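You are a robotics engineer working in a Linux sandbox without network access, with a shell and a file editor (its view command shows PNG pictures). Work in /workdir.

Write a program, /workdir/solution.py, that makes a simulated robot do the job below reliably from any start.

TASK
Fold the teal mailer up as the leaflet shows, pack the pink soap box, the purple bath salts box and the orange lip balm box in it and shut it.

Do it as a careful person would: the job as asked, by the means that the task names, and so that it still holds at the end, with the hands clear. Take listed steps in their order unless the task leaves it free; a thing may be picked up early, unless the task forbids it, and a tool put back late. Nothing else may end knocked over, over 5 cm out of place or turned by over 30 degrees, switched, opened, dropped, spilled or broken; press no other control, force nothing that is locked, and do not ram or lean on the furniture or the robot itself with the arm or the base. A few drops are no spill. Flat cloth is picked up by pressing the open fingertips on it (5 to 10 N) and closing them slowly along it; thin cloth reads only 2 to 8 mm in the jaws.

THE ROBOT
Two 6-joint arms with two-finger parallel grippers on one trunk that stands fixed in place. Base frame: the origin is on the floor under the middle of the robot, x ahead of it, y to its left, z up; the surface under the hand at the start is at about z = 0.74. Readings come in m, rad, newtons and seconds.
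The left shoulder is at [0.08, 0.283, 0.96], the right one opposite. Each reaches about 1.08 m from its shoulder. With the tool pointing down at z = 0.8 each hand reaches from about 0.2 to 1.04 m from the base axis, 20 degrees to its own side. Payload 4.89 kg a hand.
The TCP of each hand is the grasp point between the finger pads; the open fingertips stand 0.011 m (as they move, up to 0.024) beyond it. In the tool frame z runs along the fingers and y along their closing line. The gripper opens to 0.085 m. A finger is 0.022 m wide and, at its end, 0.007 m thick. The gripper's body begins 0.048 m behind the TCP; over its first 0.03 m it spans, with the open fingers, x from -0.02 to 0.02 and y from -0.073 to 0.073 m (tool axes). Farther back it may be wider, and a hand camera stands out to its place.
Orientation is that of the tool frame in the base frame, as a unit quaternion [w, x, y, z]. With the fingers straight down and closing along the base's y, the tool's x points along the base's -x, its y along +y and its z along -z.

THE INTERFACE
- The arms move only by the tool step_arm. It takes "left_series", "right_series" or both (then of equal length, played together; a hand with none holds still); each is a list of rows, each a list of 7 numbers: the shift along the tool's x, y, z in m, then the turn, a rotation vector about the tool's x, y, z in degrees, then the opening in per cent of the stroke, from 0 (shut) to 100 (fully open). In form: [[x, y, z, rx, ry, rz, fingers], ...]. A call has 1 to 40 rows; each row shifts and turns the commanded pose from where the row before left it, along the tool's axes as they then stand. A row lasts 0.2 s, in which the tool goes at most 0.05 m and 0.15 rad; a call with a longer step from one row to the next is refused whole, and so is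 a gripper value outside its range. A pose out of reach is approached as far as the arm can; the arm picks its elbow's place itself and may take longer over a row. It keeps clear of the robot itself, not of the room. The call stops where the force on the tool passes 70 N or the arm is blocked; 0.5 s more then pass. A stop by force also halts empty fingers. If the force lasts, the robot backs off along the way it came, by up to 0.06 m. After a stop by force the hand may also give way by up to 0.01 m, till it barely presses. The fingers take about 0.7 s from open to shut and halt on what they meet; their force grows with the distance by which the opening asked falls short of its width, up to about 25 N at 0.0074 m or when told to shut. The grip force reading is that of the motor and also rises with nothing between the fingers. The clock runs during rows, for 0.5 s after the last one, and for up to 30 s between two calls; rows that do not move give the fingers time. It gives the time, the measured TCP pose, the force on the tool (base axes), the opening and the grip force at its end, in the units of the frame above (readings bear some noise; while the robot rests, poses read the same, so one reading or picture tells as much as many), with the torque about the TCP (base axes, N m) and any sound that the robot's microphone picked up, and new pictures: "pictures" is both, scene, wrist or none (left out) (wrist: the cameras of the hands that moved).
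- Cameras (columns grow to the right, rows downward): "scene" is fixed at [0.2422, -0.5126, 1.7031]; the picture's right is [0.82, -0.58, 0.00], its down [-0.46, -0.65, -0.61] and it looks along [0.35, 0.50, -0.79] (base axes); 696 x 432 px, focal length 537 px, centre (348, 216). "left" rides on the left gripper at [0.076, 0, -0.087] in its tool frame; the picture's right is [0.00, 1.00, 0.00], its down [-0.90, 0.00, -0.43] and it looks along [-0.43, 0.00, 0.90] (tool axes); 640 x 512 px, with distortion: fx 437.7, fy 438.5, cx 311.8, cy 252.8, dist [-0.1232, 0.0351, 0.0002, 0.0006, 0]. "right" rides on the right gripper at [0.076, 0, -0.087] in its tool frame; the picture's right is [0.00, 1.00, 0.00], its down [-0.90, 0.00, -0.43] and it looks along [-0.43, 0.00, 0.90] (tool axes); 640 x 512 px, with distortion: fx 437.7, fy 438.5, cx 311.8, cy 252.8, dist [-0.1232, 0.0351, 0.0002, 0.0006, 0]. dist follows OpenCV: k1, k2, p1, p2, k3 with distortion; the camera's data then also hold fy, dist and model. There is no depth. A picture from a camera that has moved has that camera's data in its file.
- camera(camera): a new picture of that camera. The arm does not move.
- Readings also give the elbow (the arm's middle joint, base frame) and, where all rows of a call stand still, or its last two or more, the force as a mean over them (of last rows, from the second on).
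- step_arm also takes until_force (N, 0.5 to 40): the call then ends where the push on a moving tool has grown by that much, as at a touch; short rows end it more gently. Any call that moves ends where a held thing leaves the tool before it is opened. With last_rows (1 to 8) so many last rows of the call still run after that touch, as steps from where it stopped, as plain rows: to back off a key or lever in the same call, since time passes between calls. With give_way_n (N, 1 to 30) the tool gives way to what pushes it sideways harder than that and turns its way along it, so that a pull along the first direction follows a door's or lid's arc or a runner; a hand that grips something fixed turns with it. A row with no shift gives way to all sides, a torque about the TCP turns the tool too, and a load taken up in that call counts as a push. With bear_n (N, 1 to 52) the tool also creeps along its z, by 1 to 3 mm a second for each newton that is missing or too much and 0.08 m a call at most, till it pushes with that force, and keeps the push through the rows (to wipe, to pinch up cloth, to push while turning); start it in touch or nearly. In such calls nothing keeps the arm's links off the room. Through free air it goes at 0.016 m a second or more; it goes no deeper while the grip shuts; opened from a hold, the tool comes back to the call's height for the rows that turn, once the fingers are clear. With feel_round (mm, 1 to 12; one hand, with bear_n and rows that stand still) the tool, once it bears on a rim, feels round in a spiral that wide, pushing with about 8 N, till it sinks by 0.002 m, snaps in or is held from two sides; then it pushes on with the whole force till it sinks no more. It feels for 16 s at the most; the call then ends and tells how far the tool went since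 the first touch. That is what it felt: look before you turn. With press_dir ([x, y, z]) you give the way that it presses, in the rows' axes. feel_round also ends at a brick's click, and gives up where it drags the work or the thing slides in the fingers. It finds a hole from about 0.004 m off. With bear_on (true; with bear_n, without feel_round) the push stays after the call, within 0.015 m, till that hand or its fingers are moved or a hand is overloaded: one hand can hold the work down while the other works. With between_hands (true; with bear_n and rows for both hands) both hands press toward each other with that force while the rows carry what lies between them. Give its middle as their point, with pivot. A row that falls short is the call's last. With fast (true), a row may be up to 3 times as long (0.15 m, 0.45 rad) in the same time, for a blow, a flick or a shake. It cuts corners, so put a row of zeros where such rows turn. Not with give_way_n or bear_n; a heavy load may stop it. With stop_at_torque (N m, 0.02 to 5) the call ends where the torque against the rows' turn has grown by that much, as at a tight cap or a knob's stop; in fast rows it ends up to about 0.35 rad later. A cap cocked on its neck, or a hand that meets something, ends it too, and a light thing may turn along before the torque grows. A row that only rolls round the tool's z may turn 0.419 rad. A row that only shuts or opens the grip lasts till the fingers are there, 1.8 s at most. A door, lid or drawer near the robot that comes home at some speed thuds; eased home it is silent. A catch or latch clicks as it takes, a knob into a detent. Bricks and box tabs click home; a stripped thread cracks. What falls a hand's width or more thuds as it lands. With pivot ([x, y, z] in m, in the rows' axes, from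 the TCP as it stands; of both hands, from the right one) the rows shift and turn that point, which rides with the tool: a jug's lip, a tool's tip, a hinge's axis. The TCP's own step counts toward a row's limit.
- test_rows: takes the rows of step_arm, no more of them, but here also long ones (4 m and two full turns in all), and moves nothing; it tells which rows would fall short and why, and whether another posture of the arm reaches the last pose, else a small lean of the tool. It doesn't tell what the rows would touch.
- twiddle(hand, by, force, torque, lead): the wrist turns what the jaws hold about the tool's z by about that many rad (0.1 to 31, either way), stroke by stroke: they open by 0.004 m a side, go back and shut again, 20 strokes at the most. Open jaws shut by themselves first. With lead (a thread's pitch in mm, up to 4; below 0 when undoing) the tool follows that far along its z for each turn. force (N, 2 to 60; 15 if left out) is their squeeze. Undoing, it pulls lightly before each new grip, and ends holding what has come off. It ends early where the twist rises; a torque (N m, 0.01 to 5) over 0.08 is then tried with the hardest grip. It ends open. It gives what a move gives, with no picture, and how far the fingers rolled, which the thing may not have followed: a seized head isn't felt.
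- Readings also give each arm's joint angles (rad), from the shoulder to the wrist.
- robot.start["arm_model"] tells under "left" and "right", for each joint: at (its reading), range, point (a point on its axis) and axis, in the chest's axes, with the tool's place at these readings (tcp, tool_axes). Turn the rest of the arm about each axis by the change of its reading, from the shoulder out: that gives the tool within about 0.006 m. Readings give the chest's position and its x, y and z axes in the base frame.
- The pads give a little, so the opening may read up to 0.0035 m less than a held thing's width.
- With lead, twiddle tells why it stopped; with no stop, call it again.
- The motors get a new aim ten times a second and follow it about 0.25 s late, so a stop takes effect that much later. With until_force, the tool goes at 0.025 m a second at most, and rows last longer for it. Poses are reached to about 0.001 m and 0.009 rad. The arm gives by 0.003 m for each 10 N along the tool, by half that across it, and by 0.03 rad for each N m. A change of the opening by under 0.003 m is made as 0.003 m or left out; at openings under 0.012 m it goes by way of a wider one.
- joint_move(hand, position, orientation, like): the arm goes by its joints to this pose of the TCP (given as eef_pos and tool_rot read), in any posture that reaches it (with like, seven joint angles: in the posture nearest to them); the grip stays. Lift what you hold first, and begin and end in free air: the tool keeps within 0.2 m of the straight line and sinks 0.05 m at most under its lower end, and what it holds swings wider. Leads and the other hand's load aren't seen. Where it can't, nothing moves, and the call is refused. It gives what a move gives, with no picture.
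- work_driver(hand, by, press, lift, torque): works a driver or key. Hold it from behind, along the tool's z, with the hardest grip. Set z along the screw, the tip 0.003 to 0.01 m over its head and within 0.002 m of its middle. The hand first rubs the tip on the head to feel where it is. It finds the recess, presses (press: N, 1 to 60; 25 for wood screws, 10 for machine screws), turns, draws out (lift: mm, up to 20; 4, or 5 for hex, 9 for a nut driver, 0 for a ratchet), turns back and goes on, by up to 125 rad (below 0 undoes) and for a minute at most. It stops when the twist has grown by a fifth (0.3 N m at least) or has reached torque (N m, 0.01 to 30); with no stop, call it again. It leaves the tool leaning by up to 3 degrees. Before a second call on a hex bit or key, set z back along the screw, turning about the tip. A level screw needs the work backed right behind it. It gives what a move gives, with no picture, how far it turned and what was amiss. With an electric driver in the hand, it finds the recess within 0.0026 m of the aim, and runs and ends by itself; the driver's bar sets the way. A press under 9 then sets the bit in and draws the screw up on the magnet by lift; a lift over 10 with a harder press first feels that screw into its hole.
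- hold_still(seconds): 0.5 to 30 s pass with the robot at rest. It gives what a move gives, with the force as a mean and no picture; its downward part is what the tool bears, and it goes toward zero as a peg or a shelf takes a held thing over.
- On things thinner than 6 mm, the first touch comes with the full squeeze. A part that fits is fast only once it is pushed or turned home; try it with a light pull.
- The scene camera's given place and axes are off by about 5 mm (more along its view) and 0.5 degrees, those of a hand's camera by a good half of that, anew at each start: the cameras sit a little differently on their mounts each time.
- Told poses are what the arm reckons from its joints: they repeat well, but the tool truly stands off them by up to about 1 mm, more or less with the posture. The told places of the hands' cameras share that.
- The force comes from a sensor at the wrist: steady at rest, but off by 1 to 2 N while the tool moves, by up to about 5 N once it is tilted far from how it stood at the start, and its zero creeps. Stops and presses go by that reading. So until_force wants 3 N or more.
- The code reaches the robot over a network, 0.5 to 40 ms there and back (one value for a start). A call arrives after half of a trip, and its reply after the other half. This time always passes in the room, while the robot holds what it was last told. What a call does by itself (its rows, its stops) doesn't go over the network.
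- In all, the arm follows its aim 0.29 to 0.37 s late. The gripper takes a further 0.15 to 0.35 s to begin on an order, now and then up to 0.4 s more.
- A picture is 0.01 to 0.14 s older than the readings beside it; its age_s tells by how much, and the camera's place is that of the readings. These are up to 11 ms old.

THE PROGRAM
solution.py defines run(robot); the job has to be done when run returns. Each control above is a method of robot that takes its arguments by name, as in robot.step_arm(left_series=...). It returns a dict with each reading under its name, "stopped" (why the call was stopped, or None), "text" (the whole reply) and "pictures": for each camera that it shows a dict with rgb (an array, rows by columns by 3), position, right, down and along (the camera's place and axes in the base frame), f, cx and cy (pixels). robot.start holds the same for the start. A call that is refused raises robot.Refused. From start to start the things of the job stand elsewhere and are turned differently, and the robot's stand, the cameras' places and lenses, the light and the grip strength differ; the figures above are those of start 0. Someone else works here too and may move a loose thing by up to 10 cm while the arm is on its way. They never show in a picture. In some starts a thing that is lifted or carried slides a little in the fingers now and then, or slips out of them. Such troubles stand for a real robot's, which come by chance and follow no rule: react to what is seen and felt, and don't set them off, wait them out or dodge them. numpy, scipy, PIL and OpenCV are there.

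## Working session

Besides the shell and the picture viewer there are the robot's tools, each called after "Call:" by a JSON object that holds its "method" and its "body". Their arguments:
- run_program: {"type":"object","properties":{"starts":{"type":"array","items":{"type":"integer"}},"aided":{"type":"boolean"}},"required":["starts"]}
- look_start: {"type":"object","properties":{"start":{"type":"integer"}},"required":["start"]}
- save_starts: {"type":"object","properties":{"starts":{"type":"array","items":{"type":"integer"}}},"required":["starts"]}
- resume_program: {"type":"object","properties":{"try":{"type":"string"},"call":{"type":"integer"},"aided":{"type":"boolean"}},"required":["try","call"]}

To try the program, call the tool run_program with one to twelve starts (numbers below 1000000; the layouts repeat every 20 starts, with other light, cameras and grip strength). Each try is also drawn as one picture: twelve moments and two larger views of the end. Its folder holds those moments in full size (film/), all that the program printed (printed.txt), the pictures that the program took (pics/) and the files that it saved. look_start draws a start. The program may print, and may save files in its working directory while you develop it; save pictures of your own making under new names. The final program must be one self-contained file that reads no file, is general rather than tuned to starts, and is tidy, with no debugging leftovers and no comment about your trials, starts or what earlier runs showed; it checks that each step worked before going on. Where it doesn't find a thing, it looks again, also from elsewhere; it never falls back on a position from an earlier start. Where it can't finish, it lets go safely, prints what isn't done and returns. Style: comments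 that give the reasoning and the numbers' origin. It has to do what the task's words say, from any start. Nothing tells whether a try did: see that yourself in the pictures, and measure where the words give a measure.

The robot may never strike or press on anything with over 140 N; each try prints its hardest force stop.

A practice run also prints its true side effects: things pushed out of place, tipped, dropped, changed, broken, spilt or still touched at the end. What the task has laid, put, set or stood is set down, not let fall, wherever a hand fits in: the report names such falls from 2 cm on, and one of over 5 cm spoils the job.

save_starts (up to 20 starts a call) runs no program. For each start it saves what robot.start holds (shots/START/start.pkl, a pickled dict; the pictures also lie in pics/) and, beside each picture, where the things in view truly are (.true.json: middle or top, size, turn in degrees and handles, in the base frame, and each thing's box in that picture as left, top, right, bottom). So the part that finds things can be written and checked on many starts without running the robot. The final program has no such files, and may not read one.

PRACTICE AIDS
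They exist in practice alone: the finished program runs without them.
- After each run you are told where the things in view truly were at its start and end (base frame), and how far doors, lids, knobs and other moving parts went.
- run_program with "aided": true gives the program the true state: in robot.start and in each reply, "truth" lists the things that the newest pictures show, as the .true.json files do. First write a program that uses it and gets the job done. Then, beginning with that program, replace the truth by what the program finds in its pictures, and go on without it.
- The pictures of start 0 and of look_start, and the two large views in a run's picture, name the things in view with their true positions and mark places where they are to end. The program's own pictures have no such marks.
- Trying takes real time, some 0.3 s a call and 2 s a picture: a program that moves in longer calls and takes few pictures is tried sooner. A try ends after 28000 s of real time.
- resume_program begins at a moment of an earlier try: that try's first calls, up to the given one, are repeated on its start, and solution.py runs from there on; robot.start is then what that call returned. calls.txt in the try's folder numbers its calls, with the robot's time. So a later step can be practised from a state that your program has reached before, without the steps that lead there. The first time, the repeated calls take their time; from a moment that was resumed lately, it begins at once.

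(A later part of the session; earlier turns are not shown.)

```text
truly, at the end (base frame, m): teal mailer middle [0.451, 0.029, 0.741], turned -84.0 degrees; teal mailer left wall top middle [0.441, 0.118, 0.806], turned to 93.3 degrees (shut 90.0, open 0.0); teal mailer right wall top middle [0.46, -0.061, 0.806], turned to 93.2 degrees (shut 90.0, open 0.0); teal mailer lid middle [0.451, 0.029, 0.806], turned to 89.1 degrees (shut 90.0, open 0.0); teal mailer left lid wing middle [0.442, 0.111, 0.782], turned to 89.0 degrees (shut 90.0, open 0.0); teal mailer right lid wing middle [0.46, -0.053, 0.782], turned to 89.0 degrees (shut 90.0, open 0.0); teal mailer left inner wall middle [0.441, 0.115, 0.774], turned to 86.1 degrees (shut 90.0, open 0.0); teal mailer left outer wall middle [0.44, 0.122, 0.774], turned to 89.6 degrees (shut 90.0, open 0.0); teal mailer right front ear middle [0.429, -0.064, 0.773], turned to 89.5 degrees (shut 90.0, open 0.0); teal mailer tuck flap middle [0.397, 0.023, 0.777], turned to 90.5 degrees (shut 90.0, open 0.0); teal mailer right inner wall middle [0.46, -0.057, 0.774], turned to 86.1 degrees (shut 90.0, open 0.0); teal mailer right outer wall middle [0.461, -0.064, 0.774], turned to 89.6 degrees (shut 90.0, open 0.0); teal mailer front wall middle [0.394, 0.023, 0.774], turned to 89.3 degrees (shut 90.0, open 0.0); teal mailer back wall middle [0.506, 0.035, 0.774], turned to 91.1 degrees (shut 90.0, open 0.0)
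truly, parts that move: teal mailer left back ear turns from 90 (shut) to 0 (open) degrees: 0 at the start, -1.1 to 140.8 on the way, 89.5 at the end; teal mailer left wall top turns from 90 (shut) to 0 (open) degrees: 0 at the start, 0 to 97.9 on the way, 93.3 at the end; teal mailer left outer wall turns from 90 (shut) to 0 (open) degrees: -0 at the start, -0 to 90.4 on the way, 89.6 at the end; teal mailer left inner wall turns from 90 (shut) to 0 (open) degrees: 0 at the start, 0 to 108.5 on the way, 86.1 at the end; teal mailer left lid wing turns from 90 (shut) to 0 (open) degrees: 0 at the start, -0.3 to 155 on the way, 89 at the end; teal mailer back wall turns from 90 (shut) to 0 (open) degrees: -0 at the start, -0 to 91.1 on the way, 91.1 at the end; teal mailer left front ear turns from 90 (shut) to 0 (open) degrees: -0 at the start, -6.2 to 144.7 on the way, 89.5 at the end; teal mailer lid turns from 90 (shut) to 0 (open) degrees: -0 at the start, -0.6 to 89.2 on the way, 89.1 at the end

start 9: the program ran to its end; ended at 896 s after 385 calls; force stops 0; side effects: none; picture: runs/065_start9/film.png
truly, at the start (base frame, m): teal mailer middle [0.74, 0.166, 0.741], turned -111.0 degrees; pink soap box middle [0.866, 0.461, 0.75], turned -21.0 degrees; teal mailer inside top [0.744, 0.165, 0.743], turned -111.0 degrees; purple bath salts box middle [0.755, -0.046, 0.749], turned -83.0 degrees; orange lip balm box middle [0.831, -0.187, 0.749], turned -31.0 degrees; teal mailer left front ear middle [0.701, 0.305, 0.741], turned to -0.0 degrees (shut 90.0, open 0.0); teal mailer left inner wall middle [0.812, 0.35, 0.741], turned to 0.0 degrees (shut 90.0, open 0.0); teal mailer left wall top middle [0.8, 0.317, 0.741], turned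 to 0.0 degrees (shut 90.0, open 0.0); teal mailer left outer wall middle [0.786, 0.284, 0.741], turned to -0.0 degrees (shut 90.0, open 0.0); teal mailer front wall middle [0.658, 0.199, 0.741], turned to 0.0 degrees (shut 90.0, open 0.0); teal mailer right inner wall middle [0.668, -0.017, 0.741], turned to 0.0 degrees (shut 90.0, open 0.0); teal mailer left back ear middle [0.864, 0.241, 0.741], turned to 0.0 degrees (shut 90.0, open 0.0); teal mailer right wall top middle [0.681, 0.016, 0.741], turned to 0.0 degrees (shut 90.0, open 0.0); teal mailer right outer wall middle [0.694, 0.049, 0.741], turned to -0.0 degrees (shut 90.0, open 0.0); teal mailer right front ear middle [0.617, 0.091, 0.741], turned to -0.0 degrees (shut 90.0, open 0.0); small folded green t-shirt middle [0.703, -0.403, 0.771], turned -89.0 degrees
truly, at the end (base frame, m): teal mailer middle [0.593, 0.035, 0.741], turned -86.0 degrees; teal mailer left wall top middle [0.587, 0.125, 0.806], turned to 93.2 degrees (shut 90.0, open 0.0); teal mailer right wall top middle [0.6, -0.055, 0.806], turned to 93.5 degrees (shut 90.0, open 0.0); teal mailer lid middle [0.594, 0.035, 0.806], turned to 89.8 degrees (shut 90.0, open 0.0); teal mailer left lid wing middle [0.588, 0.117, 0.782], turned to 89.0 degrees (shut 90.0, open 0.0); teal mailer right lid wing middle [0.6, -0.047, 0.782], turned to 89.2 degrees (shut 90.0, open 0.0); teal mailer left front ear middle [0.555, 0.122, 0.773], turned to 89.5 degrees (shut 90.0, open 0.0); teal mailer right front ear middle [0.568, -0.058, 0.773], turned to 89.5 degrees (shut 90.0, open 0.0); teal mailer left inner wall middle [0.587, 0.121, 0.774], turned to 86.1 degrees (shut 90.0, open 0.0); teal mailer left outer wall middle [0.587, 0.128, 0.774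], turned to 89.6 degrees (shut 90.0, open 0.0); teal mailer right inner wall middle [0.6, -0.052, 0.774], turned to 85.9 degrees (shut 90.0, open 0.0); teal mailer right outer wall middle [0.6, -0.059, 0.774], turned to 89.6 degrees (shut 90.0, open 0.0); teal mailer tuck flap middle [0.54, 0.031, 0.776], turned to 89.9 degrees (shut 90.0, open 0.0); teal mailer front wall middle [0.537, 0.031, 0.774], turned to 89.2 degrees (shut 90.0, open 0.0); teal mailer back wall middle [0.649, 0.039, 0.774], turned to 91.2 degrees (shut 90.0, open 0.0)
truly, parts that move: teal mailer left front ear turns from 90 (shut) to 0 (open) degrees: -0 at the start, -5.9 to 144.3 on the way, 89.5 at the end; teal mailer left inner wall turns from 90 (shut) to 0 (open) degrees: 0 at the start, 0 to 107.7 on the way, 86.1 at the end; teal mailer left wall top turns from 90 (shut) to 0 (open) degrees: 0 at the start, 0 to 94.5 on the way, 93.2 at the end; teal mailer left outer wall turns from 90 (shut) to 0 (open) degrees: -0 at the start, -0 to 90.4 on the way, 89.6 at the end; teal mailer front wall turns from 90 (shut) to 0 (open) degrees: 0 at the start, 0 to 137.8 on the way, 89.2 at the end; teal mailer right inner wall turns from 90 (shut) to 0 (open) degrees: 0 at the start, 0 to 123.7 on the way, 85.9 at the end; teal mailer left back ear turns from 90 (shut) to 0 (open) degrees: 0 at the start, -1.1 to 143.3 on the way, 89.5 at the end; teal mailer right wall top turns from 90 (shut) to 0 (open) degrees: 0 at the start, -0.6 to 94.8 on the way, 93.5 at the end

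start 11: the program ran to its end; ended at 1095 s after 475 calls; force stops 0; side effects: none; picture: runs/065_start11/film.png
truly, at the start (base frame, m): teal mailer middle [0.749, 0.305, 0.741], turned 155.0 degrees; pink soap box middle [0.692, 0.566, 0.75], turned 11.0 degrees; teal mailer inside top [0.747, 0.302, 0.743], turned 155.0 degrees; purple bath salts box middle [0.827, 0.017, 0.749], turned -91.0 degrees; orange lip balm box middle [0.907, 0.098, 0.749], turned 73.0 degrees; teal mailer right inner wall middle [0.57, 0.388, 0.741], turned to 0.0 degrees (shut 90.0, open 0.0); teal mailer right wall top middle [0.602, 0.373, 0.741], turned to 0.0 degrees (shut 90.0, open 0.0); teal mailer right front ear middle [0.681, 0.433, 0.741], turned to -0.0 degrees (shut 90.0, open 0.0); teal mailer right outer wall middle [0.634, 0.358, 0.741], turned to -0.0 degrees (shut 90.0, open 0.0); teal mailer tuck flap middle [0.64, 0.069, 0.741], turned to -0.0 degrees (shut 90.0, open 0.0); teal mailer right back ear middle [0.608, 0.274, 0.741], turned to 0.0 degrees (shut 90.0, open 0.0); teal mailer lid middle [0.675, 0.145, 0.741], turned to -0.0 degrees (shut 90.0, open 0.0); teal mailer right lid wing middle [0.579, 0.189, 0.741], turned to 0.0 degrees (shut 90.0, open 0.0); teal mailer front wall middle [0.786, 0.386, 0.741], turned to 0.0 degrees (shut 90.0, open 0.0); teal mailer left lid wing middle [0.771, 0.101, 0.741], turned to 0.0 degrees (shut 90.0, open 0.0); teal mailer back wall middle [0.712, 0.224, 0.741], turned to -0.0 degrees (shut 90.0, open 0.0)
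truly, at the end (base frame, m): teal mailer middle [0.588, 0.081, 0.741], turned -86.0 degrees; teal mailer left wall top middle [0.582, 0.171, 0.806], turned to 93.3 degrees (shut 90.0, open 0.0); teal mailer right wall top middle [0.594, -0.009, 0.806], turned to 93.5 degrees (shut 90.0, open 0.0); teal mailer lid middle [0.588, 0.081, 0.806], turned to 89.7 degrees (shut 90.0, open 0.0); teal mailer left lid wing middle [0.583, 0.163, 0.782], turned to 90.1 degrees (shut 90.0, open 0.0); teal mailer right lid wing middle [0.594, -0.001, 0.782], turned to 89.1 degrees (shut 90.0, open 0.0); teal mailer left front ear middle [0.55, 0.169, 0.773], turned to 89.5 degrees (shut 90.0, open 0.0); teal mailer right front ear middle [0.562, -0.011, 0.773], turned to 89.5 degrees (shut 90.0, open 0.0); teal mailer left inner wall middle [0.582, 0.167, 0.774], turned to 86.1 degrees (shut 90.0, open 0.0); teal mailer left outer wall middle [0.582, 0.174, 0.774], turned to 89.6 degrees (shut 90.0, open 0.0); teal mailer tuck flap middle [0.534, 0.077, 0.776], turned to 89.9 degrees (shut 90.0, open 0.0); teal mailer right inner wall middle [0.594, -0.005, 0.774], turned to 85.8 degrees (shut 90.0, open 0.0); teal mailer right outer wall middle [0.594, -0.013, 0.774], turned to 89.6 degrees (shut 90.0, open 0.0); teal mailer front wall middle [0.531, 0.077, 0.774], turned to 89.3 degrees (shut 90.0, open 0.0); teal mailer back wall middle [0.644, 0.084, 0.774], turned to 91.0 degrees (shut 90.0, open 0.0)
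truly, parts that move: teal mailer right inner wall turns from 90 (shut) to 0 (open) degrees: 0 at the start, 0 to 121.2 on the way, 85.8 at the end; teal mailer right wall top turns from 90 (shut) to 0 (open) degrees: 0 at the start, -0.6 to 94.8 on the way, 93.5 at the end; teal mailer right front ear turns from 90 (shut) to 0 (open) degrees: -0 at the start, -2.4 to 145.6 on the way, 89.5 at the end; teal mailer right outer wall turns from 90 (shut) to 0 (open) degrees: -0 at the start, -0.1 to 97.2 on the way, 89.6 at the end; teal mailer tuck flap turns from 90 (shut) to 0 (open) degrees: -0 at the start, -0 to 120.6 on the way, 89.9 at the end; teal mailer right back ear turns from 90 (shut) to 0 (open) degrees: 0 at the start, -6.7 to 140.9 on the way, 89.5 at the end; teal mailer lid turns from 90 (shut) to 0 (open) degrees: -0 at the start, -0.8 to 89.7 on the way, 89.7 at the end; teal mailer right lid wing turns from 90 (shut) to 0 (open) degrees: 0 at the start, 0 to 157.7 on the way, 89.1 at the end

start 12: the program ran to its end; ended at 982 s after 426 calls; force stops 0; side effects: none; picture: runs/065_start12/film.png
truly, at the start (base frame, m): teal mailer middle [0.585, 0.232, 0.741], turned -50.0 degrees; pink soap box middle [0.465, 0.511, 0.75], turned 115.0 degrees; teal mailer inside top [0.589, 0.235, 0.743], turned -50.0 degrees; purple bath salts box middle [0.585, -0.05, 0.749], turned -5.0 degrees; orange lip balm box middle [0.755, -0.08, 0.749], turned 17.0 degrees; teal mailer left inner wall middle [0.46, 0.384, 0.741], turned to 0.0 degrees (shut 90.0, open 0.0); teal mailer left wall top middle [0.482, 0.357, 0.741], turned to 0.0 degrees (shut 90.0, open 0.0); teal mailer left outer wall middle [0.505, 0.329,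 0.741], turned to -0.0 degrees (shut 90.0, open 0.0); teal mailer left front ear middle [0.445, 0.265, 0.741], turned to -0.0 degrees (shut 90.0, open 0.0); teal mailer left back ear middle [0.58, 0.377, 0.741], turned to 0.0 degrees (shut 90.0, open 0.0); teal mailer front wall middle [0.517, 0.176, 0.741], turned to 0.0 degrees (shut 90.0, open 0.0); teal mailer back wall middle [0.654, 0.289, 0.741], turned to -0.0 degrees (shut 90.0, open 0.0); teal mailer left lid wing middle [0.654, 0.427, 0.741], turned to 0.0 degrees (shut 90.0, open 0.0); mailer leaflet middle [0.825, -0.34, 0.873], turned -88.0 degrees; teal mailer right front ear middle [0.591, 0.088, 0.741], turned to -0.0 degrees (shut 90.0, open 0.0); teal mailer right inner wall middle [0.711, 0.081, 0.741], turned to 0.0 degrees (shut 90.0, open 0.0)
truly, at the end (base frame, m): teal mailer middle [0.454, 0.029, 0.741], turned -86.0 degrees; teal mailer left wall top middle [0.448, 0.119, 0.806], turned to 93.4 degrees (shut 90.0, open 0.0); teal mailer right wall top middle [0.461, -0.061, 0.806], turned to 93.2 degrees (shut 90.0, open 0.0); teal mailer lid middle [0.455, 0.029, 0.807], turned to 88.8 degrees (shut 90.0, open 0.0); teal mailer left lid wing middle [0.449, 0.111, 0.783], turned to 89.0 degrees (shut 90.0, open 0.0); teal mailer right lid wing middle [0.46, -0.054, 0.783], turned to 88.9 degrees (shut 90.0, open 0.0); teal mailer right front ear middle [0.429, -0.064, 0.773], turned to 89.5 degrees (shut 90.0, open 0.0); teal mailer left inner wall middle [0.448, 0.115, 0.774], turned to 85.9 degrees (shut 90.0, open 0.0); teal mailer left outer wall middle [0.448, 0.122, 0.774], turned to 89.6 degrees (shut 90.0, open 0.0); teal mailer tuck flap middle [0.401, 0.025, 0.778], turned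 to 90.8 degrees (shut 90.0, open 0.0); teal mailer right inner wall middle [0.461, -0.058, 0.774], turned to 86.3 degrees (shut 90.0, open 0.0); teal mailer right outer wall middle [0.461, -0.065, 0.774], turned to 89.6 degrees (shut 90.0, open 0.0); teal mailer front wall middle [0.398, 0.025, 0.774], turned to 89.4 degrees (shut 90.0, open 0.0); teal mailer back wall middle [0.51, 0.033, 0.774], turned to 90.9 degrees (shut 90.0, open 0.0)
truly, parts that move: teal mailer left inner wall turns from 90 (shut) to 0 (open) degrees: 0 at the start, 0 to 105.8 on the way, 85.9 at the end; teal mailer left wall top turns from 90 (shut) to 0 (open) degrees: 0 at the start, 0 to 99.1 on the way, 93.4 at the end; teal mailer left outer wall turns from 90 (shut) to 0 (open) degrees: -0 at the start, -0 to 90.4 on the way, 89.6 at the end; teal mailer left front ear turns from 90 (shut) to 0 (open) degrees: -0 at the start, -6.7 to 144.3 on the way, 89.5 at the end; teal mailer left back ear turns from 90 (shut) to 0 (open) degrees: 0 at the start, -1.1 to 142.2 on the way, 89.5 at the end; teal mailer front wall turns from 90 (shut) to 0 (open) degrees: 0 at the start, 0 to 138.2 on the way, 89.4 at the end; teal mailer back wall turns from 90 (shut) to 0 (open) degrees: -0 at the start, -0 to 90.9 on the way, 90.9 at the end; teal mailer left lid wing turns from 90 (shut) to 0 (open) degrees: 0 at the start, -2 to 156.7 on the way, 89 at the end

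start 13: the program ran to its end; ended at 1607 s after 796 calls; force stops 0; side effects: none; picture: runs/065_start13/film.png
truly, at the start (base frame, m): teal mailer middle [0.474, 0.183, 0.741], turned -103.0 degrees; pink soap box middle [0.697, 0.415, 0.75], turned 135.0 degrees; teal mailer inside top [0.477, 0.182, 0.743], turned -103.0 degrees; purple bath salts box middle [0.586, -0.045, 0.749], turned -114.0 degrees; orange lip balm box middle [0.676, -0.028, 0.749], turned -9.0 degrees; teal mailer left inner wall middle [0.519, 0.375, 0.741], turned to 0.0 degrees (shut 90.0, open 0.0); teal mailer left wall top middle [0.511, 0.34, 0.741], turned to 0.0 degrees (shut 90.0, open 0.0); teal mailer left outer wall middle [0.503, 0.306, 0.741], turned to -0.0 degrees (shut 90.0, open 0.0); teal mailer left front ear middle [0.415, 0.315, 0.741], turned to -0.0 degrees (shut 90.0, open 0.0); teal mailer left back ear middle [0.586, 0.275, 0.741], turned to 0.0 degrees (shut 90.0, open 0.0); teal mailer right inner wall middle [0.428, -0.009, 0.741], turned to 0.0 degrees (shut 90.0, open 0.0); teal mailer right back ear middle [0.532, 0.051, 0.741], turned to 0.0 degrees (shut 90.0, open 0.0); teal mailer right lid wing middle [0.621, 0.039, 0.741], turned to 0.0 degrees (shut 90.0, open 0.0); teal mailer right wall top middle [0.436, 0.026, 0.741], turned to 0.0 degrees (shut 90.0, open 0.0); teal mailer right outer wall middle [0.444, 0.061, 0.741], turned to -0.0 degrees (shut 90.0, open 0.0); teal mailer front wall middle [0.387, 0.204, 0.741], turned to 0.0 degrees (shut 90.0, open 0.0)
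truly, at the end (base frame, m): teal mailer middle [0.469, 0.034, 0.741], turned -88.0 degrees; pink soap box middle [0.697, 0.415, 0.75], turned 135.0 degrees; teal mailer inside top [0.473, 0.034, 0.743], turned -88.0 degrees; purple bath salts box middle [0.599, -0.122, 0.749], turned -114.0 degrees; orange lip balm box middle [0.819, 0.0, 0.749], turned 35.0 degrees; teal mailer tuck flap middle [0.587, 0.037, 0.935], turned to 11.7 degrees (shut 90.0, open 0.0); teal mailer right lid wing middle [0.566, -0.07, 0.856], turned to 0.1 degrees (shut 90.0, open 0.0); teal mailer left lid wing middle [0.56, 0.142, 0.855], turned to -1.4 degrees (shut 90.0, open 0.0); teal mailer lid middle [0.563, 0.036, 0.855], turned to -5.9 degrees (shut 90.0, open 0.0); teal mailer right front ear middle [0.423, -0.061, 0.781], turned to 83.0 degrees (shut 90.0, open 0.0); teal mailer left front ear middle [0.416, 0.132, 0.78], turned to 66.3 degrees (shut 90.0, open 0.0); teal mailer right back ear middle [0.512, -0.059, 0.778], turned to 81.5 degrees (shut 90.0, open 0.0); teal mailer front wall middle [0.398, 0.032, 0.77], turned to 63.0 degrees (shut 90.0, open 0.0); teal mailer left back ear middle [0.508, 0.131, 0.778], turned to 74.5 degrees (shut 90.0, open 0.0); teal mailer right inner wall middle [0.474, -0.151, 0.767], turned to 50.1 degrees (shut 90.0, open 0.0); teal mailer back wall middle [0.534, 0.035, 0.773], turned to 74.7 degrees (shut 90.0, open 0.0)
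truly, parts that move: teal mailer left inner wall turns from 90 (shut) to 0 (open) degrees: 0 at the start, 0 to 0.1 on the way, 0.1 at the end; teal mailer left wall top turns from 90 (shut) to 0 (open) degrees: 0 at the start, 0 to 0.2 on the way, 0.1 at the end; teal mailer left outer wall turns from 90 (shut) to 0 (open) degrees: -0 at the start, -0 to 1.1 on the way, 0 at the end; teal mailer left front ear turns from 90 (shut) to 0 (open) degrees: -0 at the start, -7.5 to 146.8 on the way, 66.3 at the end; teal mailer left back ear turns from 90 (shut) to 0 (open) degrees: 0 at the start, -1.2 to 136.8 on the way, 74.5 at the end; teal mailer right inner wall turns from 90 (shut) to 0 (open) degrees: 0 at the start, 0 to 88.8 on the way, 50.1 at the end; teal mailer right back ear turns from 90 (shut) to 0 (open) degrees: 0 at the start, -6.2 to 140.1 on the way, 81.5 at the end; teal mailer right lid wing turns from 90 (shut) to 0 (open) degrees: 0 at the start, 0 to 0.1 on the way, 0.1 at the end
```

```bash
cd /workdir
for s in 2 13; do echo START $s; sed -n '/== fold the right ears/,$p' runs/065_start$s/log.txt | grep -v "^  drag\|again" | cut -c1-190 | head -34; done
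```

```text
START 2
== fold the right ears in [136] 313s
  look 15 (resume 155) 3.6s (548.8 38.5 -85.4) err(-0.2 0.5 -0.5) F=73 B=70(-3) lid=8(+4) RBe=80 RFe=82
== fold the left ears in [157] 362s
  look 17 (resume 176) 4.0s (550.0 37.4 -85.6) err(1.0 0.4 -0.7) F=72 B=69 lid=8 LBe=80 LFe=83
== lock the right wall [178] 418s
  look 19 (resume 295) 6.8s (479.3 73.3 -61.8) err(1.3 0.3 0.2) F=79 B=58 lid=-1 Ro=0(+10)? Ri=51(-51) RBe=68 RFe=65
== bring the mailer into reach [297] 662s
  look 20 (resume 306) 2.5s (548.0 35.6 -74.4) err(1.0 -0.4 -0.2) B=63 Ro=0(+11)? Ri=51(-49)?
== bring the mailer into reach [308] 693s
  look 21 (resume 317) 2.7s (543.4 31.0 -84.1) err(2.4 1.0 -0.2) Ro=0(+10)? Ri=50(-48)
== fold the right ears in [319] 717s
  look 23 (resume 334) 3.9s (541.2 30.8 -83.8) err(0.2 -0.2 0.0) F=73 Ro=0(-3)? Ri=50 RFe=85
== lock the right wall [336] 753s
  look 25 (resume 444) 6.7s (516.0 26.4 -84.9) err(0.0 -0.6 0.1) F=80 B=71 lid=-10 Ro=0(-3)? RBe=52 RFe=69
== fold the right ears in [446] 969s
  look 27 (resume 461) 4.6s (517.3 27.6 -85.1) err(2.3 0.6 -0.2) F=79 B=65 Ro=0(-3)? RBe=80
== lock the right wall [463] 1013s
    [564] 1219s pictures: L(463.2 98.5 315.0) F(0.1 -0.9 1.1) R(463.2 -44.5 316.0) F(-0.1 -0.3 -1.0) |  B=60 RFe=69 heard: thud
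  look 29 (resume 564) 6.0s (474.4 -67.0 -116.1) err(-16.6 72.0 -96.2) TILT54 F=78(-34) B=60(+37) LBe=79(-84) Ro=0(+72)? Ri=51(+71)? RBe=63(+22) RFe=69(-39)
== bring the mailer into reach [566] 1219s
  look 30 (resume 575) 2.7s (550.7 46.1 -85.9) err(-28.3 86.1 -89.9) TILT61 F=72 B=64(-4) lid=-6(+67) flap=12(-31) LBe=79(-57) LFe=69(-53) Ro=-0(+73)? Ri=51(+72)? RBe=66(+20)? RFe=69(-40)
== fold the right ears in [577] 1247s
    [586] 1267s fold_ears: L(-33.2 -7.0 6.8) F(0.3 -1.0 8.6) w23.1 R(124.3 -92.1 66.2) F(3.9 -5.8 9.4) | M(85 26 95) tilt66 stopped in row 9 (right hand): the force on the tool passed its li
  !! fold the right ears in: stopped in row 9 (right hand): the force on the tool passed its limit at 108 N (the readings are from after the stop); the commanded pose is now the measured one
  look 32 (resume 588) 4.3s (554.3 61.6 -89.2) err(-25.7 93.6 -92.1) TILT66 B=69(-11) lid=-4(+66) flap=12(-31) LBe=79(-58) LFe=69(-51) Ro=-0(+72)? Ri=51(-6)? RBe=66(-3)? RFe=69(-9)
== bring the mailer into reach [590] 1271s
  look 33 (resume 599) 2.9s (537.8 23.7 -90.6) err(-23.2 88.7 -92.0) TILT65 B=69(-10) lid=-5(+66) flap=12(-26) LBe=79(-57) LFe=69(-52) Ro=-0(+72)? Ri=51(-6)? RBe=66(-3)? RFe=69(-8)
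== fold the right ears in [601] 1296s
  look 35 (resume 620) 4.0s (533.6 27.8 -88.8) err(-26.4 79.8 -89.8) TILT79 F=70(+3) B=78(-18)? lid=0(+59) flap=12(-27) LBe=76(-54) LFe=69(-37) Ro=-1(+76) Ri=51(-11)? RBe=66(+16)? RFe=69(+23
== fold the left ears in [622] 1346s
    [623] 1355s hold_floor: L(-188.6 -29.1 150.3) F(0.9 -0.5 0.7) R(52.2 -18.6 120.5) F(-0.2 0.0 3.3) w25.2 | M(77 28 90) tilt83 F=93 B=83 stopped in row 21 (right hand): the force on the to
  !! fold the left ears in: stopped in row 21 (right hand): the force on the tool passed its limit at 98 N (the readings are from after the stop); the commanded pose is now the measured one
  look 36 (resume 625) 4.9s (536.6 39.5 -93.3) err(-24.4 93.5 -94.1) TILT79 F=82(-8) B=79(-22) lid=0(+64) flap=12(-28) LBe=76(-62) LFe=69(-10) Ro=-0(+83)? Ri=51(-23)? RBe=66(+16)? RFe=69(+22
== fold the left ears in [627] 1359s
START 13
== fold the right ears in [154] 335s
  look 19 (resume 173) 3.7s (452.3 35.4 -90.2) err(-0.7 0.4 -0.2) F=71 RBe=79 RFe=82
== fold the left ears in [175] 379s
  look 21 (resume 193) 4.3s (453.7 31.6 -91.5) err(-0.3 0.6 -0.5) F=70 B=72 LBe=76 LFe=83
== lock the right wall [195] 426s
  look 23 (resume 312) 6.9s (452.7 37.5 -85.2) err(-0.3 1.5 -0.3) F=74 B=75 lid=-6 LBe=68 Ri=50 RBe=65
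== fold the right ears in [314] 681s
  look 25 (resume 329) 3.8s (452.3 38.7 -85.2) err(0.3 0.7 -0.3) B=68 RBe=82
== lock the right wall [331] 724s
  look 27 (resume 433) 7.5s (433.5 46.4 -96.3) err(0.5 1.4 -0.4) F=79 LBe=61 LFe=76(+7) RFe=78
== fold the left ears in [435] 919s
  look 29 (resume 449) 4.4s (432.6 44.2 -96.2) err(-0.4 1.2 -0.3) LBe=80 LFe=76(+6)
== lock the right wall [451] 956s
  look 31 (resume 555) 6.1s (406.8 33.9 -97.1) err(0.8 0.9 -0.1) B=72 LFe=66 RBe=65 RFe=66
== bring the mailer into reach [557] 1143s
  look 32 (resume 566) 2.8s (451.4 21.5 -91.5) err(-0.6 1.5 -0.5)
== fold the right ears in [568] 1168s
  look 34 (resume 587) 4.4s (451.5 23.0 -91.5) err(0.5 1.0 -0.4) F=74 B=65 RBe=82 RFe=84
== lock the right wall [589] 1217s
  look 36 (resume 692) 7.1s (464.8 27.3 -89.6) err(-0.2 1.3 -0.4) F=68 B=75 LBe=75 RBe=78
== lock the right wall [694] 1406s
  look 38 (resume 794) 7.1s (469.2 34.7 -88.9) err(0.2 0.7 -0.7) F=63 RBe=82
  !! Stopped: could not lock the right wall. Not done: lock the right wall, lock the left wall, pack the purple bath salts box, pack the orange lip balm box, pack the pink soap box, fold the
end [796] 1606s
```

```bash
cd /workdir && for s in 0 1 5 7 8 9 11 12; do echo "START $s: $(grep -c '^==' runs/065_start$s/log.txt) steps; repeats: $(grep '^==' runs/065_start$s/log.txt | sed 's/ \[.*//; s/== //' | sort | uniq -c | awk '$1>1' | tr -s ' ' | tr '\n' ';')"; grep '!!' runs/065_start$s/log.txt | grep -v "is folded" | cut -c1-140; done
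```

```text
START 0: 18 steps; repeats:  3 bring the mailer into reach; 2 fold the back wall up;
  !! bring the mailer into reach: the fingers met something above the table
START 1: 18 steps; repeats:  2 bring the mailer into reach; 2 fold the back wall up; 2 pack the pink soap box;
START 5: 18 steps; repeats:  2 bring the mailer into reach; 2 fold the back wall up; 2 pack the orange lip balm box;
START 7: 17 steps; repeats:  2 bring the mailer into reach; 2 fold the back wall up;
START 8: 18 steps; repeats:  2 bring the mailer into reach; 2 fold the back wall up; 2 pack the pink soap box;
START 9: 19 steps; repeats:  3 bring the mailer into reach; 2 fold the back wall up; 2 pack the pink soap box;
START 11: 25 steps; repeats:  7 bring the mailer into reach; 2 fold the back wall up; 2 pack the orange lip balm box; 2 pack the pink soap box; 2 pack the purple bath salts box;
START 12: 22 steps; repeats:  3 bring the mailer into reach; 2 fold the back wall up; 2 pack the orange lip balm box; 4 pack the pink soap box;
  !! pack the pink soap box: the box is not between the fingers
  !! pack the pink soap box: stopped in row 5 (left hand): the held thing left the tool; the commanded pose is now the measured one
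```

```bash
cd /workdir && awk '/^\[179\]/,/^\[240\]/' runs/065_start2/moves.txt | cut -c1-200 | sed -E 's/ L\(-3[0-9.]+ [^R|]*(R|\|)/ \1/' | grep -v "scoop\|bend" | cut -c1-170
```

```text
[179] 426s hold_floor: L(-51.7 -16.1 70.1) F(1.4 -0.1 0.8) w23.7 R(221.1 0.8 172.0) F(-0.4 -0.8 0.1) | M(0 -1 1) 
[180] 428s hold: | M(0 -1 1) 
[181] 429s hold: | M(0 -1 1) 
[182] 431s hold: | M(0 -1 1) 
[183] 433s hold: | M(0 -1 1) 
[184] 434s hold: | M(0 -1 1) 
  again 18 moved(-0.7 -0.2 0.4) err(0.2 0.1 -0.4)
[186] 436s fold_side: R(235.7 1.3 79.9) F(-0.0 -0.4 -0.2) | M(0 -0 0) 
[193] 454s get_under: R(213.1 0.3 10.8) F(3.6 -1.3 0.4) w30.9 | M(0 -0 0) 
[197] 469s fold_side: R(243.6 4.3 4.9) F(0.5 -0.7 0.0) | M(-1 -0 0) 
[198] 477s fold_side: R(76.8 3.7 69.4) F(0.8 -1.0 -0.1) w55.2 | M(-1 -0 0) Ri=51 
[199] 480s fold_side: R(75.0 1.9 37.7) F(0.1 -3.4 2.4) w45.3 | M(-1 -0 0) B=74 RBe=84 
[200] 482s hold_ears: L(-40.4 -3.1 20.7) F(1.1 0.7 0.7) w22.5 | M(-2 2 1) B=76 RBe=79 stopped in row 3 (left hand): the held thing left the tool; the commanded p
[201] 484s hold_ears: L(-97.3 2.5 64.6) F(0.7 -0.2 0.8) w69.3 | M(-2 2 1) 
[202] 487s hold_ears: L(-96.9 3.4 62.4) F(1.1 -0.2 9.5) w71.7 | M(-2 2 1) F=74 
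[203] 488s hold_ears: L(-97.4 2.6 64.2) F(0.4 0.5 11.8) w64.5 | M(-2 2 1) 
[204] 490s hold_ears: L(-97.5 2.2 63.6) F(0.5 1.8 11.5) w62.1 | M(-2 2 1) RBe=77 
[205] 491s hold_ears: L(-97.7 2.6 63.9) F(0.2 0.5 3.6) w53.1 | M(-2 2 1) RFe=80 stopped in row 1 (left hand): the held thing left the tool; the commanded p
[206] 493s hold_ears: L(-97.0 3.5 61.3) F(-0.8 -0.0 10.4) w57.3 | M(-2 1 1) 
[207] 495s hold_ears: L(-97.2 3.8 62.2) F(1.0 0.2 11.9) w50.1 | M(-2 1 1) RBe=75 
[208] 497s hold_ears: L(-97.0 3.5 61.5) F(-0.0 -0.2 4.5) w49.2 | M(-3 1 2) F=72 RBe=73 stopped in row 1 (left hand): the held thing left the tool; the commanded p
[209] 499s hold_ears: L(-97.2 2.5 59.2) F(-0.2 0.3 7.1) w49.5 | M(-3 1 2) Lw=0 RBe=71 RFe=78 
[210] 501s hold_ears: L(-97.0 2.1 59.0) F(1.1 0.2 8.2) w44.7 | M(-3 1 2) Lw=-1 
[211] 507s hold_ears: L(-96.9 2.1 58.0) F(-0.2 -0.1 10.2) w38.7 | M(-3 1 2) F=75 
[212] 512s hold_ears: L(-97.1 2.2 57.6) F(-0.0 -0.5 10.2) w35.7 | M(-3 1 2) RBe=69 
[213] 514s hold_ears: L(-96.9 2.0 57.1) F(-0.5 -0.7 10.8) w30.9 | M(-3 1 1) 
[214] 516s hold_ears: L(-97.3 2.0 56.3) F(0.6 -0.3 12.4) w27.9 | M(-3 1 1) F=77 
[215] 517s hold_ears: L(-96.6 2.2 55.2) F(-0.6 -0.8 13.1) w24.0 | M(-3 0 1) B=91 LBe=82 RBe=68 
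[216] 519s hold_ears: L(-97.1 1.9 54.1) F(1.0 -0.7 13.4) w19.5 | M(-3 0 1) RBe=65 
[217] 520s hold_ears: L(-96.9 2.3 53.8) F(0.2 -1.4 15.6) w16.8 | M(-3 0 1) B=92 RBe=63 RFe=76 
[218] 522s hold_ears: L(-96.6 3.4 52.8) F(0.8 -0.6 17.1) w12.3 | M(-3 0 1) 
[219] 524s hold_ears: L(-96.8 2.3 52.7) F(0.9 -0.5 14.0) w18.0 | M(-3 0 1) 
[220] 525s hold_ears: L(-97.0 2.2 52.7) F(1.0 -0.8 11.7) w22.5 | M(-3 0 1) 
[221] 526s hold_ears: L(-97.0 2.2 52.8) F(0.8 -0.9 11.5) w22.5 | M(-3 0 1) 
[222] 531s press_home: L(-97.1 2.0 51.5) F(-0.2 -1.0 8.0) w22.8 R(89.6 9.8 27.0) F(0.1 0.5 -0.7) w3.9 | M(-5 -8 -4) RBe=58 RFe=82 
[223] 533s press_home: L(-149.1 -43.3 179.5) F(0.2 -0.5 0.4) w21.3 | M(-5 -8 -3) F=80 B=76 lid=-2 RBe=64 
[224] 535s press_home: R(90.0 10.3 24.8) F(0.1 0.2 -1.3) w13.2 | M(-4 -8 -3) RBe=61 
[225] 536s press_home: R(90.0 10.4 24.8) F(0.2 -0.3 -1.4) w3.9 | M(-4 -8 -3) RBe=64 
[226] 538s press_home: R(90.2 10.6 8.3) F(4.1 -3.8 33.6) w3.9 | M(-4 -11 -5) RBe=60 
[227] 540s press_home: R(90.0 10.6 8.1) F(5.8 -6.5 50.6) w4.8 | M(-4 -11 -5) 
[228] 542s press_home: R(89.8 10.7 8.1) F(5.9 -6.4 50.9) w4.8 | M(-4 -11 -5) 
[229] 544s press_home: R(89.7 10.8 8.1) F(5.8 -6.3 50.5) w4.5 | M(-4 -10 -5) 
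[230] 546s press_home: R(91.3 14.1 3.3) F(7.5 6.1 40.9) w33.6 | M(-4 -11 -5) F=83 RBe=53 
[231] 548s press_home: R(92.9 2.2 5.9) F(0.3 0.1 -1.3) w25.2 | M(-3 -21 -4) F=80 B=73 RFe=81 
    ~ teal mailer (-6.0 30.0 64.0) turn 3 tilt 27 call 232
[232] 550s fold_side: R(74.1 4.6 32.3) F(0.3 0.1 -1.2) w44.1 | M(-33 -25 -1) tilt27 B=70 RBe=28 
    ~ teal mailer (-28.0 -3.0 -53.0) turn 18 tilt 11 call 233
[233] 553s hold_ears: L(-97.4 2.1 64.8) F(0.8 -0.6 0.9) w68.1 | M(-32 -53 17) tilt11 B=63 LBe=80 RBe=52 
[234] 555s hold_ears: L(-97.3 1.9 44.5) F(0.5 -0.4 0.8) w68.4 | M(-34 -50 17) tilt21 B=59 RFe=78 
[235] 557s hold_ears: L(-97.3 1.9 44.5) F(0.2 -0.6 0.5) w63.9 | M(-34 -50 17) tilt21 
[236] 558s hold_ears: L(-97.2 2.0 44.3) F(0.2 -0.5 0.4) w60.0 | M(-34 -50 17) tilt21 
[237] 560s hold_ears: L(-97.2 2.0 43.3) F(0.3 -1.0 0.5) w56.1 | M(-34 -50 17) tilt21 
[238] 562s hold_ears: L(-97.7 1.5 42.4) F(0.4 0.2 0.6) w51.9 | M(-34 -50 17) tilt21 
[239] 563s hold_ears: L(-97.8 1.6 41.6) F(0.3 0.4 0.3) w48.0 | M(-34 -50 17) tilt21 
[240] 564s hold_ears: L(-97.8 1.7 40.9) F(0.4 -0.1 0.3) w44.1 | M(-34 -50 17) tilt21 
```

```bash
cd /workdir && awk '/^\[196\]/,/^\[256\]/' runs/065_start13/moves.txt | cut -c1-200 | sed -E 's/ L\(-3[0-9.]+ [^R|]*(R|\|)/ \1/' | grep -v "scoop\|bend" | cut -c1-170
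```

```text
[196] 436s hold_floor: L(-50.9 -18.3 70.5) F(0.5 -0.6 -0.8) w23.9 R(219.1 1.1 170.4) F(-0.3 0.6 -0.5) | M(1 0 0) 
[197] 437s hold: | M(1 0 0) 
[198] 438s hold: | M(1 0 0) 
[199] 440s hold: | M(1 0 0) 
[200] 441s hold: | M(1 0 0) 
[201] 442s hold: | M(1 0 0) 
  again 22 moved(0.6 0.0 0.3) err(0.3 0.7 -0.2)
[203] 444s fold_side: R(234.3 1.4 80.4) F(-0.1 0.5 0.8) | M(1 -0 0) 
[210] 460s get_under: R(213.1 -0.3 11.4) F(7.1 0.3 0.2) w30.4 | M(1 -0 0) 
[214] 475s fold_side: R(244.3 4.9 4.2) F(0.9 1.0 0.7) | M(1 1 0) 
[215] 484s fold_side: R(77.4 3.4 69.7) F(0.9 1.7 -0.3) w54.9 | M(1 1 0) Ri=50 
[216] 487s fold_side: R(74.4 4.0 38.1) F(0.8 -2.4 3.6) w45.3 | M(1 1 0) RBe=90 
[217] 488s hold_ears: L(-40.4 -5.0 9.1) F(0.7 -0.1 -1.2) w23.9 | M(-1 2 2) B=74 RBe=79 stopped in row 3 (left hand): the held thing left the tool; the commanded p
[218] 490s hold_ears: L(-97.4 -0.1 63.6) F(-0.1 -0.0 -0.2) w67.9 | M(-1 2 2) 
[219] 493s hold_ears: L(-97.1 0.8 59.1) F(1.1 0.7 5.7) w68.8 | M(-0 4 2) F=81 Lw=-1 
[220] 494s hold_ears: L(-97.6 -0.5 60.9) F(0.2 0.5 4.0) w62.3 | M(-0 4 3) LBe=75 stopped in row 1 (left hand): the held thing left the tool; the commanded p
[221] 495s hold_ears: L(-97.4 0.1 59.0) F(-0.3 0.1 5.4) w62.3 | M(-0 4 3) 
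[222] 501s hold_ears: L(-97.1 0.2 59.0) F(0.1 0.0 4.1) w60.5 | M(-0 4 3) F=82 
[223] 507s hold_ears: L(-96.2 0.2 58.5) F(0.4 0.6 5.6) w55.2 | M(-0 5 3) 
[224] 508s hold_ears: L(-96.4 -0.2 57.3) F(-0.1 0.4 5.1) w53.3 | M(1 5 3) 
[225] 510s hold_ears: L(-97.1 -0.1 55.9) F(0.3 -0.1 4.6) w48.7 | M(1 5 3) 
[226] 512s hold_ears: L(-96.6 -0.0 55.1) F(0.2 0.0 4.3) w45.3 | M(1 5 3) 
[227] 518s hold_ears: L(-96.8 0.2 54.3) F(-0.4 -0.0 5.7) w40.3 | M(1 5 3) F=84 
[228] 521s hold_ears: L(-97.1 0.0 53.1) F(-0.2 -0.5 4.4) w37.2 | M(1 5 3) 
[229] 526s hold_ears: L(-96.6 1.0 52.1) F(-0.4 -0.2 5.2) w31.9 | M(1 5 3) F=86 
[230] 532s hold_ears: L(-96.5 0.9 51.3) F(-0.1 -0.3 6.0) w27.9 | M(1 5 3) Lw=-3 
[231] 533s hold_ears: L(-96.6 1.1 50.0) F(0.6 -0.2 7.3) w24.8 | M(1 5 3) F=89 
[232] 535s hold_ears: L(-96.6 0.8 49.2) F(-0.1 -0.8 9.1) w22.0 | M(1 5 3) 
[233] 536s hold_ears: L(-96.6 0.8 47.9) F(-0.3 -0.7 9.5) w17.7 | M(1 6 3) F=91 
[234] 538s hold_ears: L(-96.5 1.0 47.0) F(0.6 -0.2 10.6) w14.3 | M(1 6 4) Lw=-4 
[235] 539s hold_ears: L(-96.8 0.7 47.3) F(1.1 0.3 8.4) w18.9 | M(1 6 4) tilt1 
[236] 541s hold_ears: L(-96.4 0.6 48.2) F(0.4 0.0 6.9) w22.9 | M(1 6 4) 
[237] 542s hold_ears: L(-96.4 0.6 48.4) F(0.5 -0.2 7.4) w22.9 | M(1 6 4) 
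[238] 545s press_home: L(-96.7 0.7 48.3) F(-0.9 -0.1 6.9) w22.9 R(89.3 10.5 26.0) F(1.1 0.7 -0.6) w4.3 | M(1 7 4) RBe=73 RFe=91 
[239] 547s press_home: L(-150.6 -41.1 179.0) F(0.7 0.1 -0.8) w21.7 | M(-1 7 4) F=80 B=77 lid=1 Lw=-1 RFe=87 
[240] 549s press_home: R(89.1 11.9 24.0) F(-0.0 0.7 0.0) w12.7 | M(-1 7 4) RFe=83 
[241] 550s press_home: R(89.1 11.9 24.0) F(0.2 1.0 0.0) w4.0 | M(-2 7 4) RFe=87 
[242] 552s press_home: R(88.6 12.6 8.5) F(4.0 4.2 33.0) w4.3 | M(-2 7 4) 
[243] 554s press_home: R(88.6 12.7 8.2) F(2.7 4.0 51.7) w4.3 | M(-2 7 4) 
[244] 556s press_home: R(88.5 12.6 8.2) F(2.8 3.9 51.3) w4.3 | M(-2 7 4) F=81 
[245] 558s press_home: R(88.5 12.6 8.2) F(2.8 3.7 51.7) w4.3 | M(-2 7 4) 
[246] 559s press_home: R(88.1 13.0 7.4) F(2.1 5.0 48.2) w24.8 | M(-2 7 4) 
[247] 560s press_home: R(89.3 1.5 13.6) F(0.6 0.6 -0.9) w24.5 | M(-2 7 4) F=74 RFe=83 
[248] 562s fold_side: R(74.4 5.1 33.1) F(0.8 0.5 -0.6) w44.3 | M(-2 7 4) 
[249] 565s hold_ears: L(-96.3 1.3 64.4) F(0.9 -0.2 -0.4) w67.6 | M(-2 7 4) 
[250] 567s hold_ears: L(-95.7 1.6 59.8) F(0.6 -0.3 6.3) w69.8 | M(-2 7 4) F=84 
[251] 569s hold_ears: L(-97.2 -0.7 59.9) F(1.0 -0.1 5.8) w65.1 | M(-2 7 4) LBe=72 LFe=81 
[252] 574s hold_ears: L(-97.4 -0.5 59.1) F(-0.4 0.1 6.1) w60.8 | M(-2 7 4) F=87 
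[253] 580s hold_ears: L(-97.2 0.6 58.1) F(-0.3 -0.5 6.0) w55.5 | M(-2 7 4) F=90 
[254] 581s hold_ears: L(-97.5 0.3 57.5) F(0.6 0.0 6.3) w51.2 | M(-2 7 4) 
[255] 587s hold_ears: L(-97.4 0.4 57.1) F(-0.7 0.1 8.2) w47.7 | M(-2 7 4) F=92 
[256] 589s hold_ears: L(-97.3 -0.0 56.0) F(-0.1 -1.2 9.0) w45.0 | M(-2 9 4) 
```

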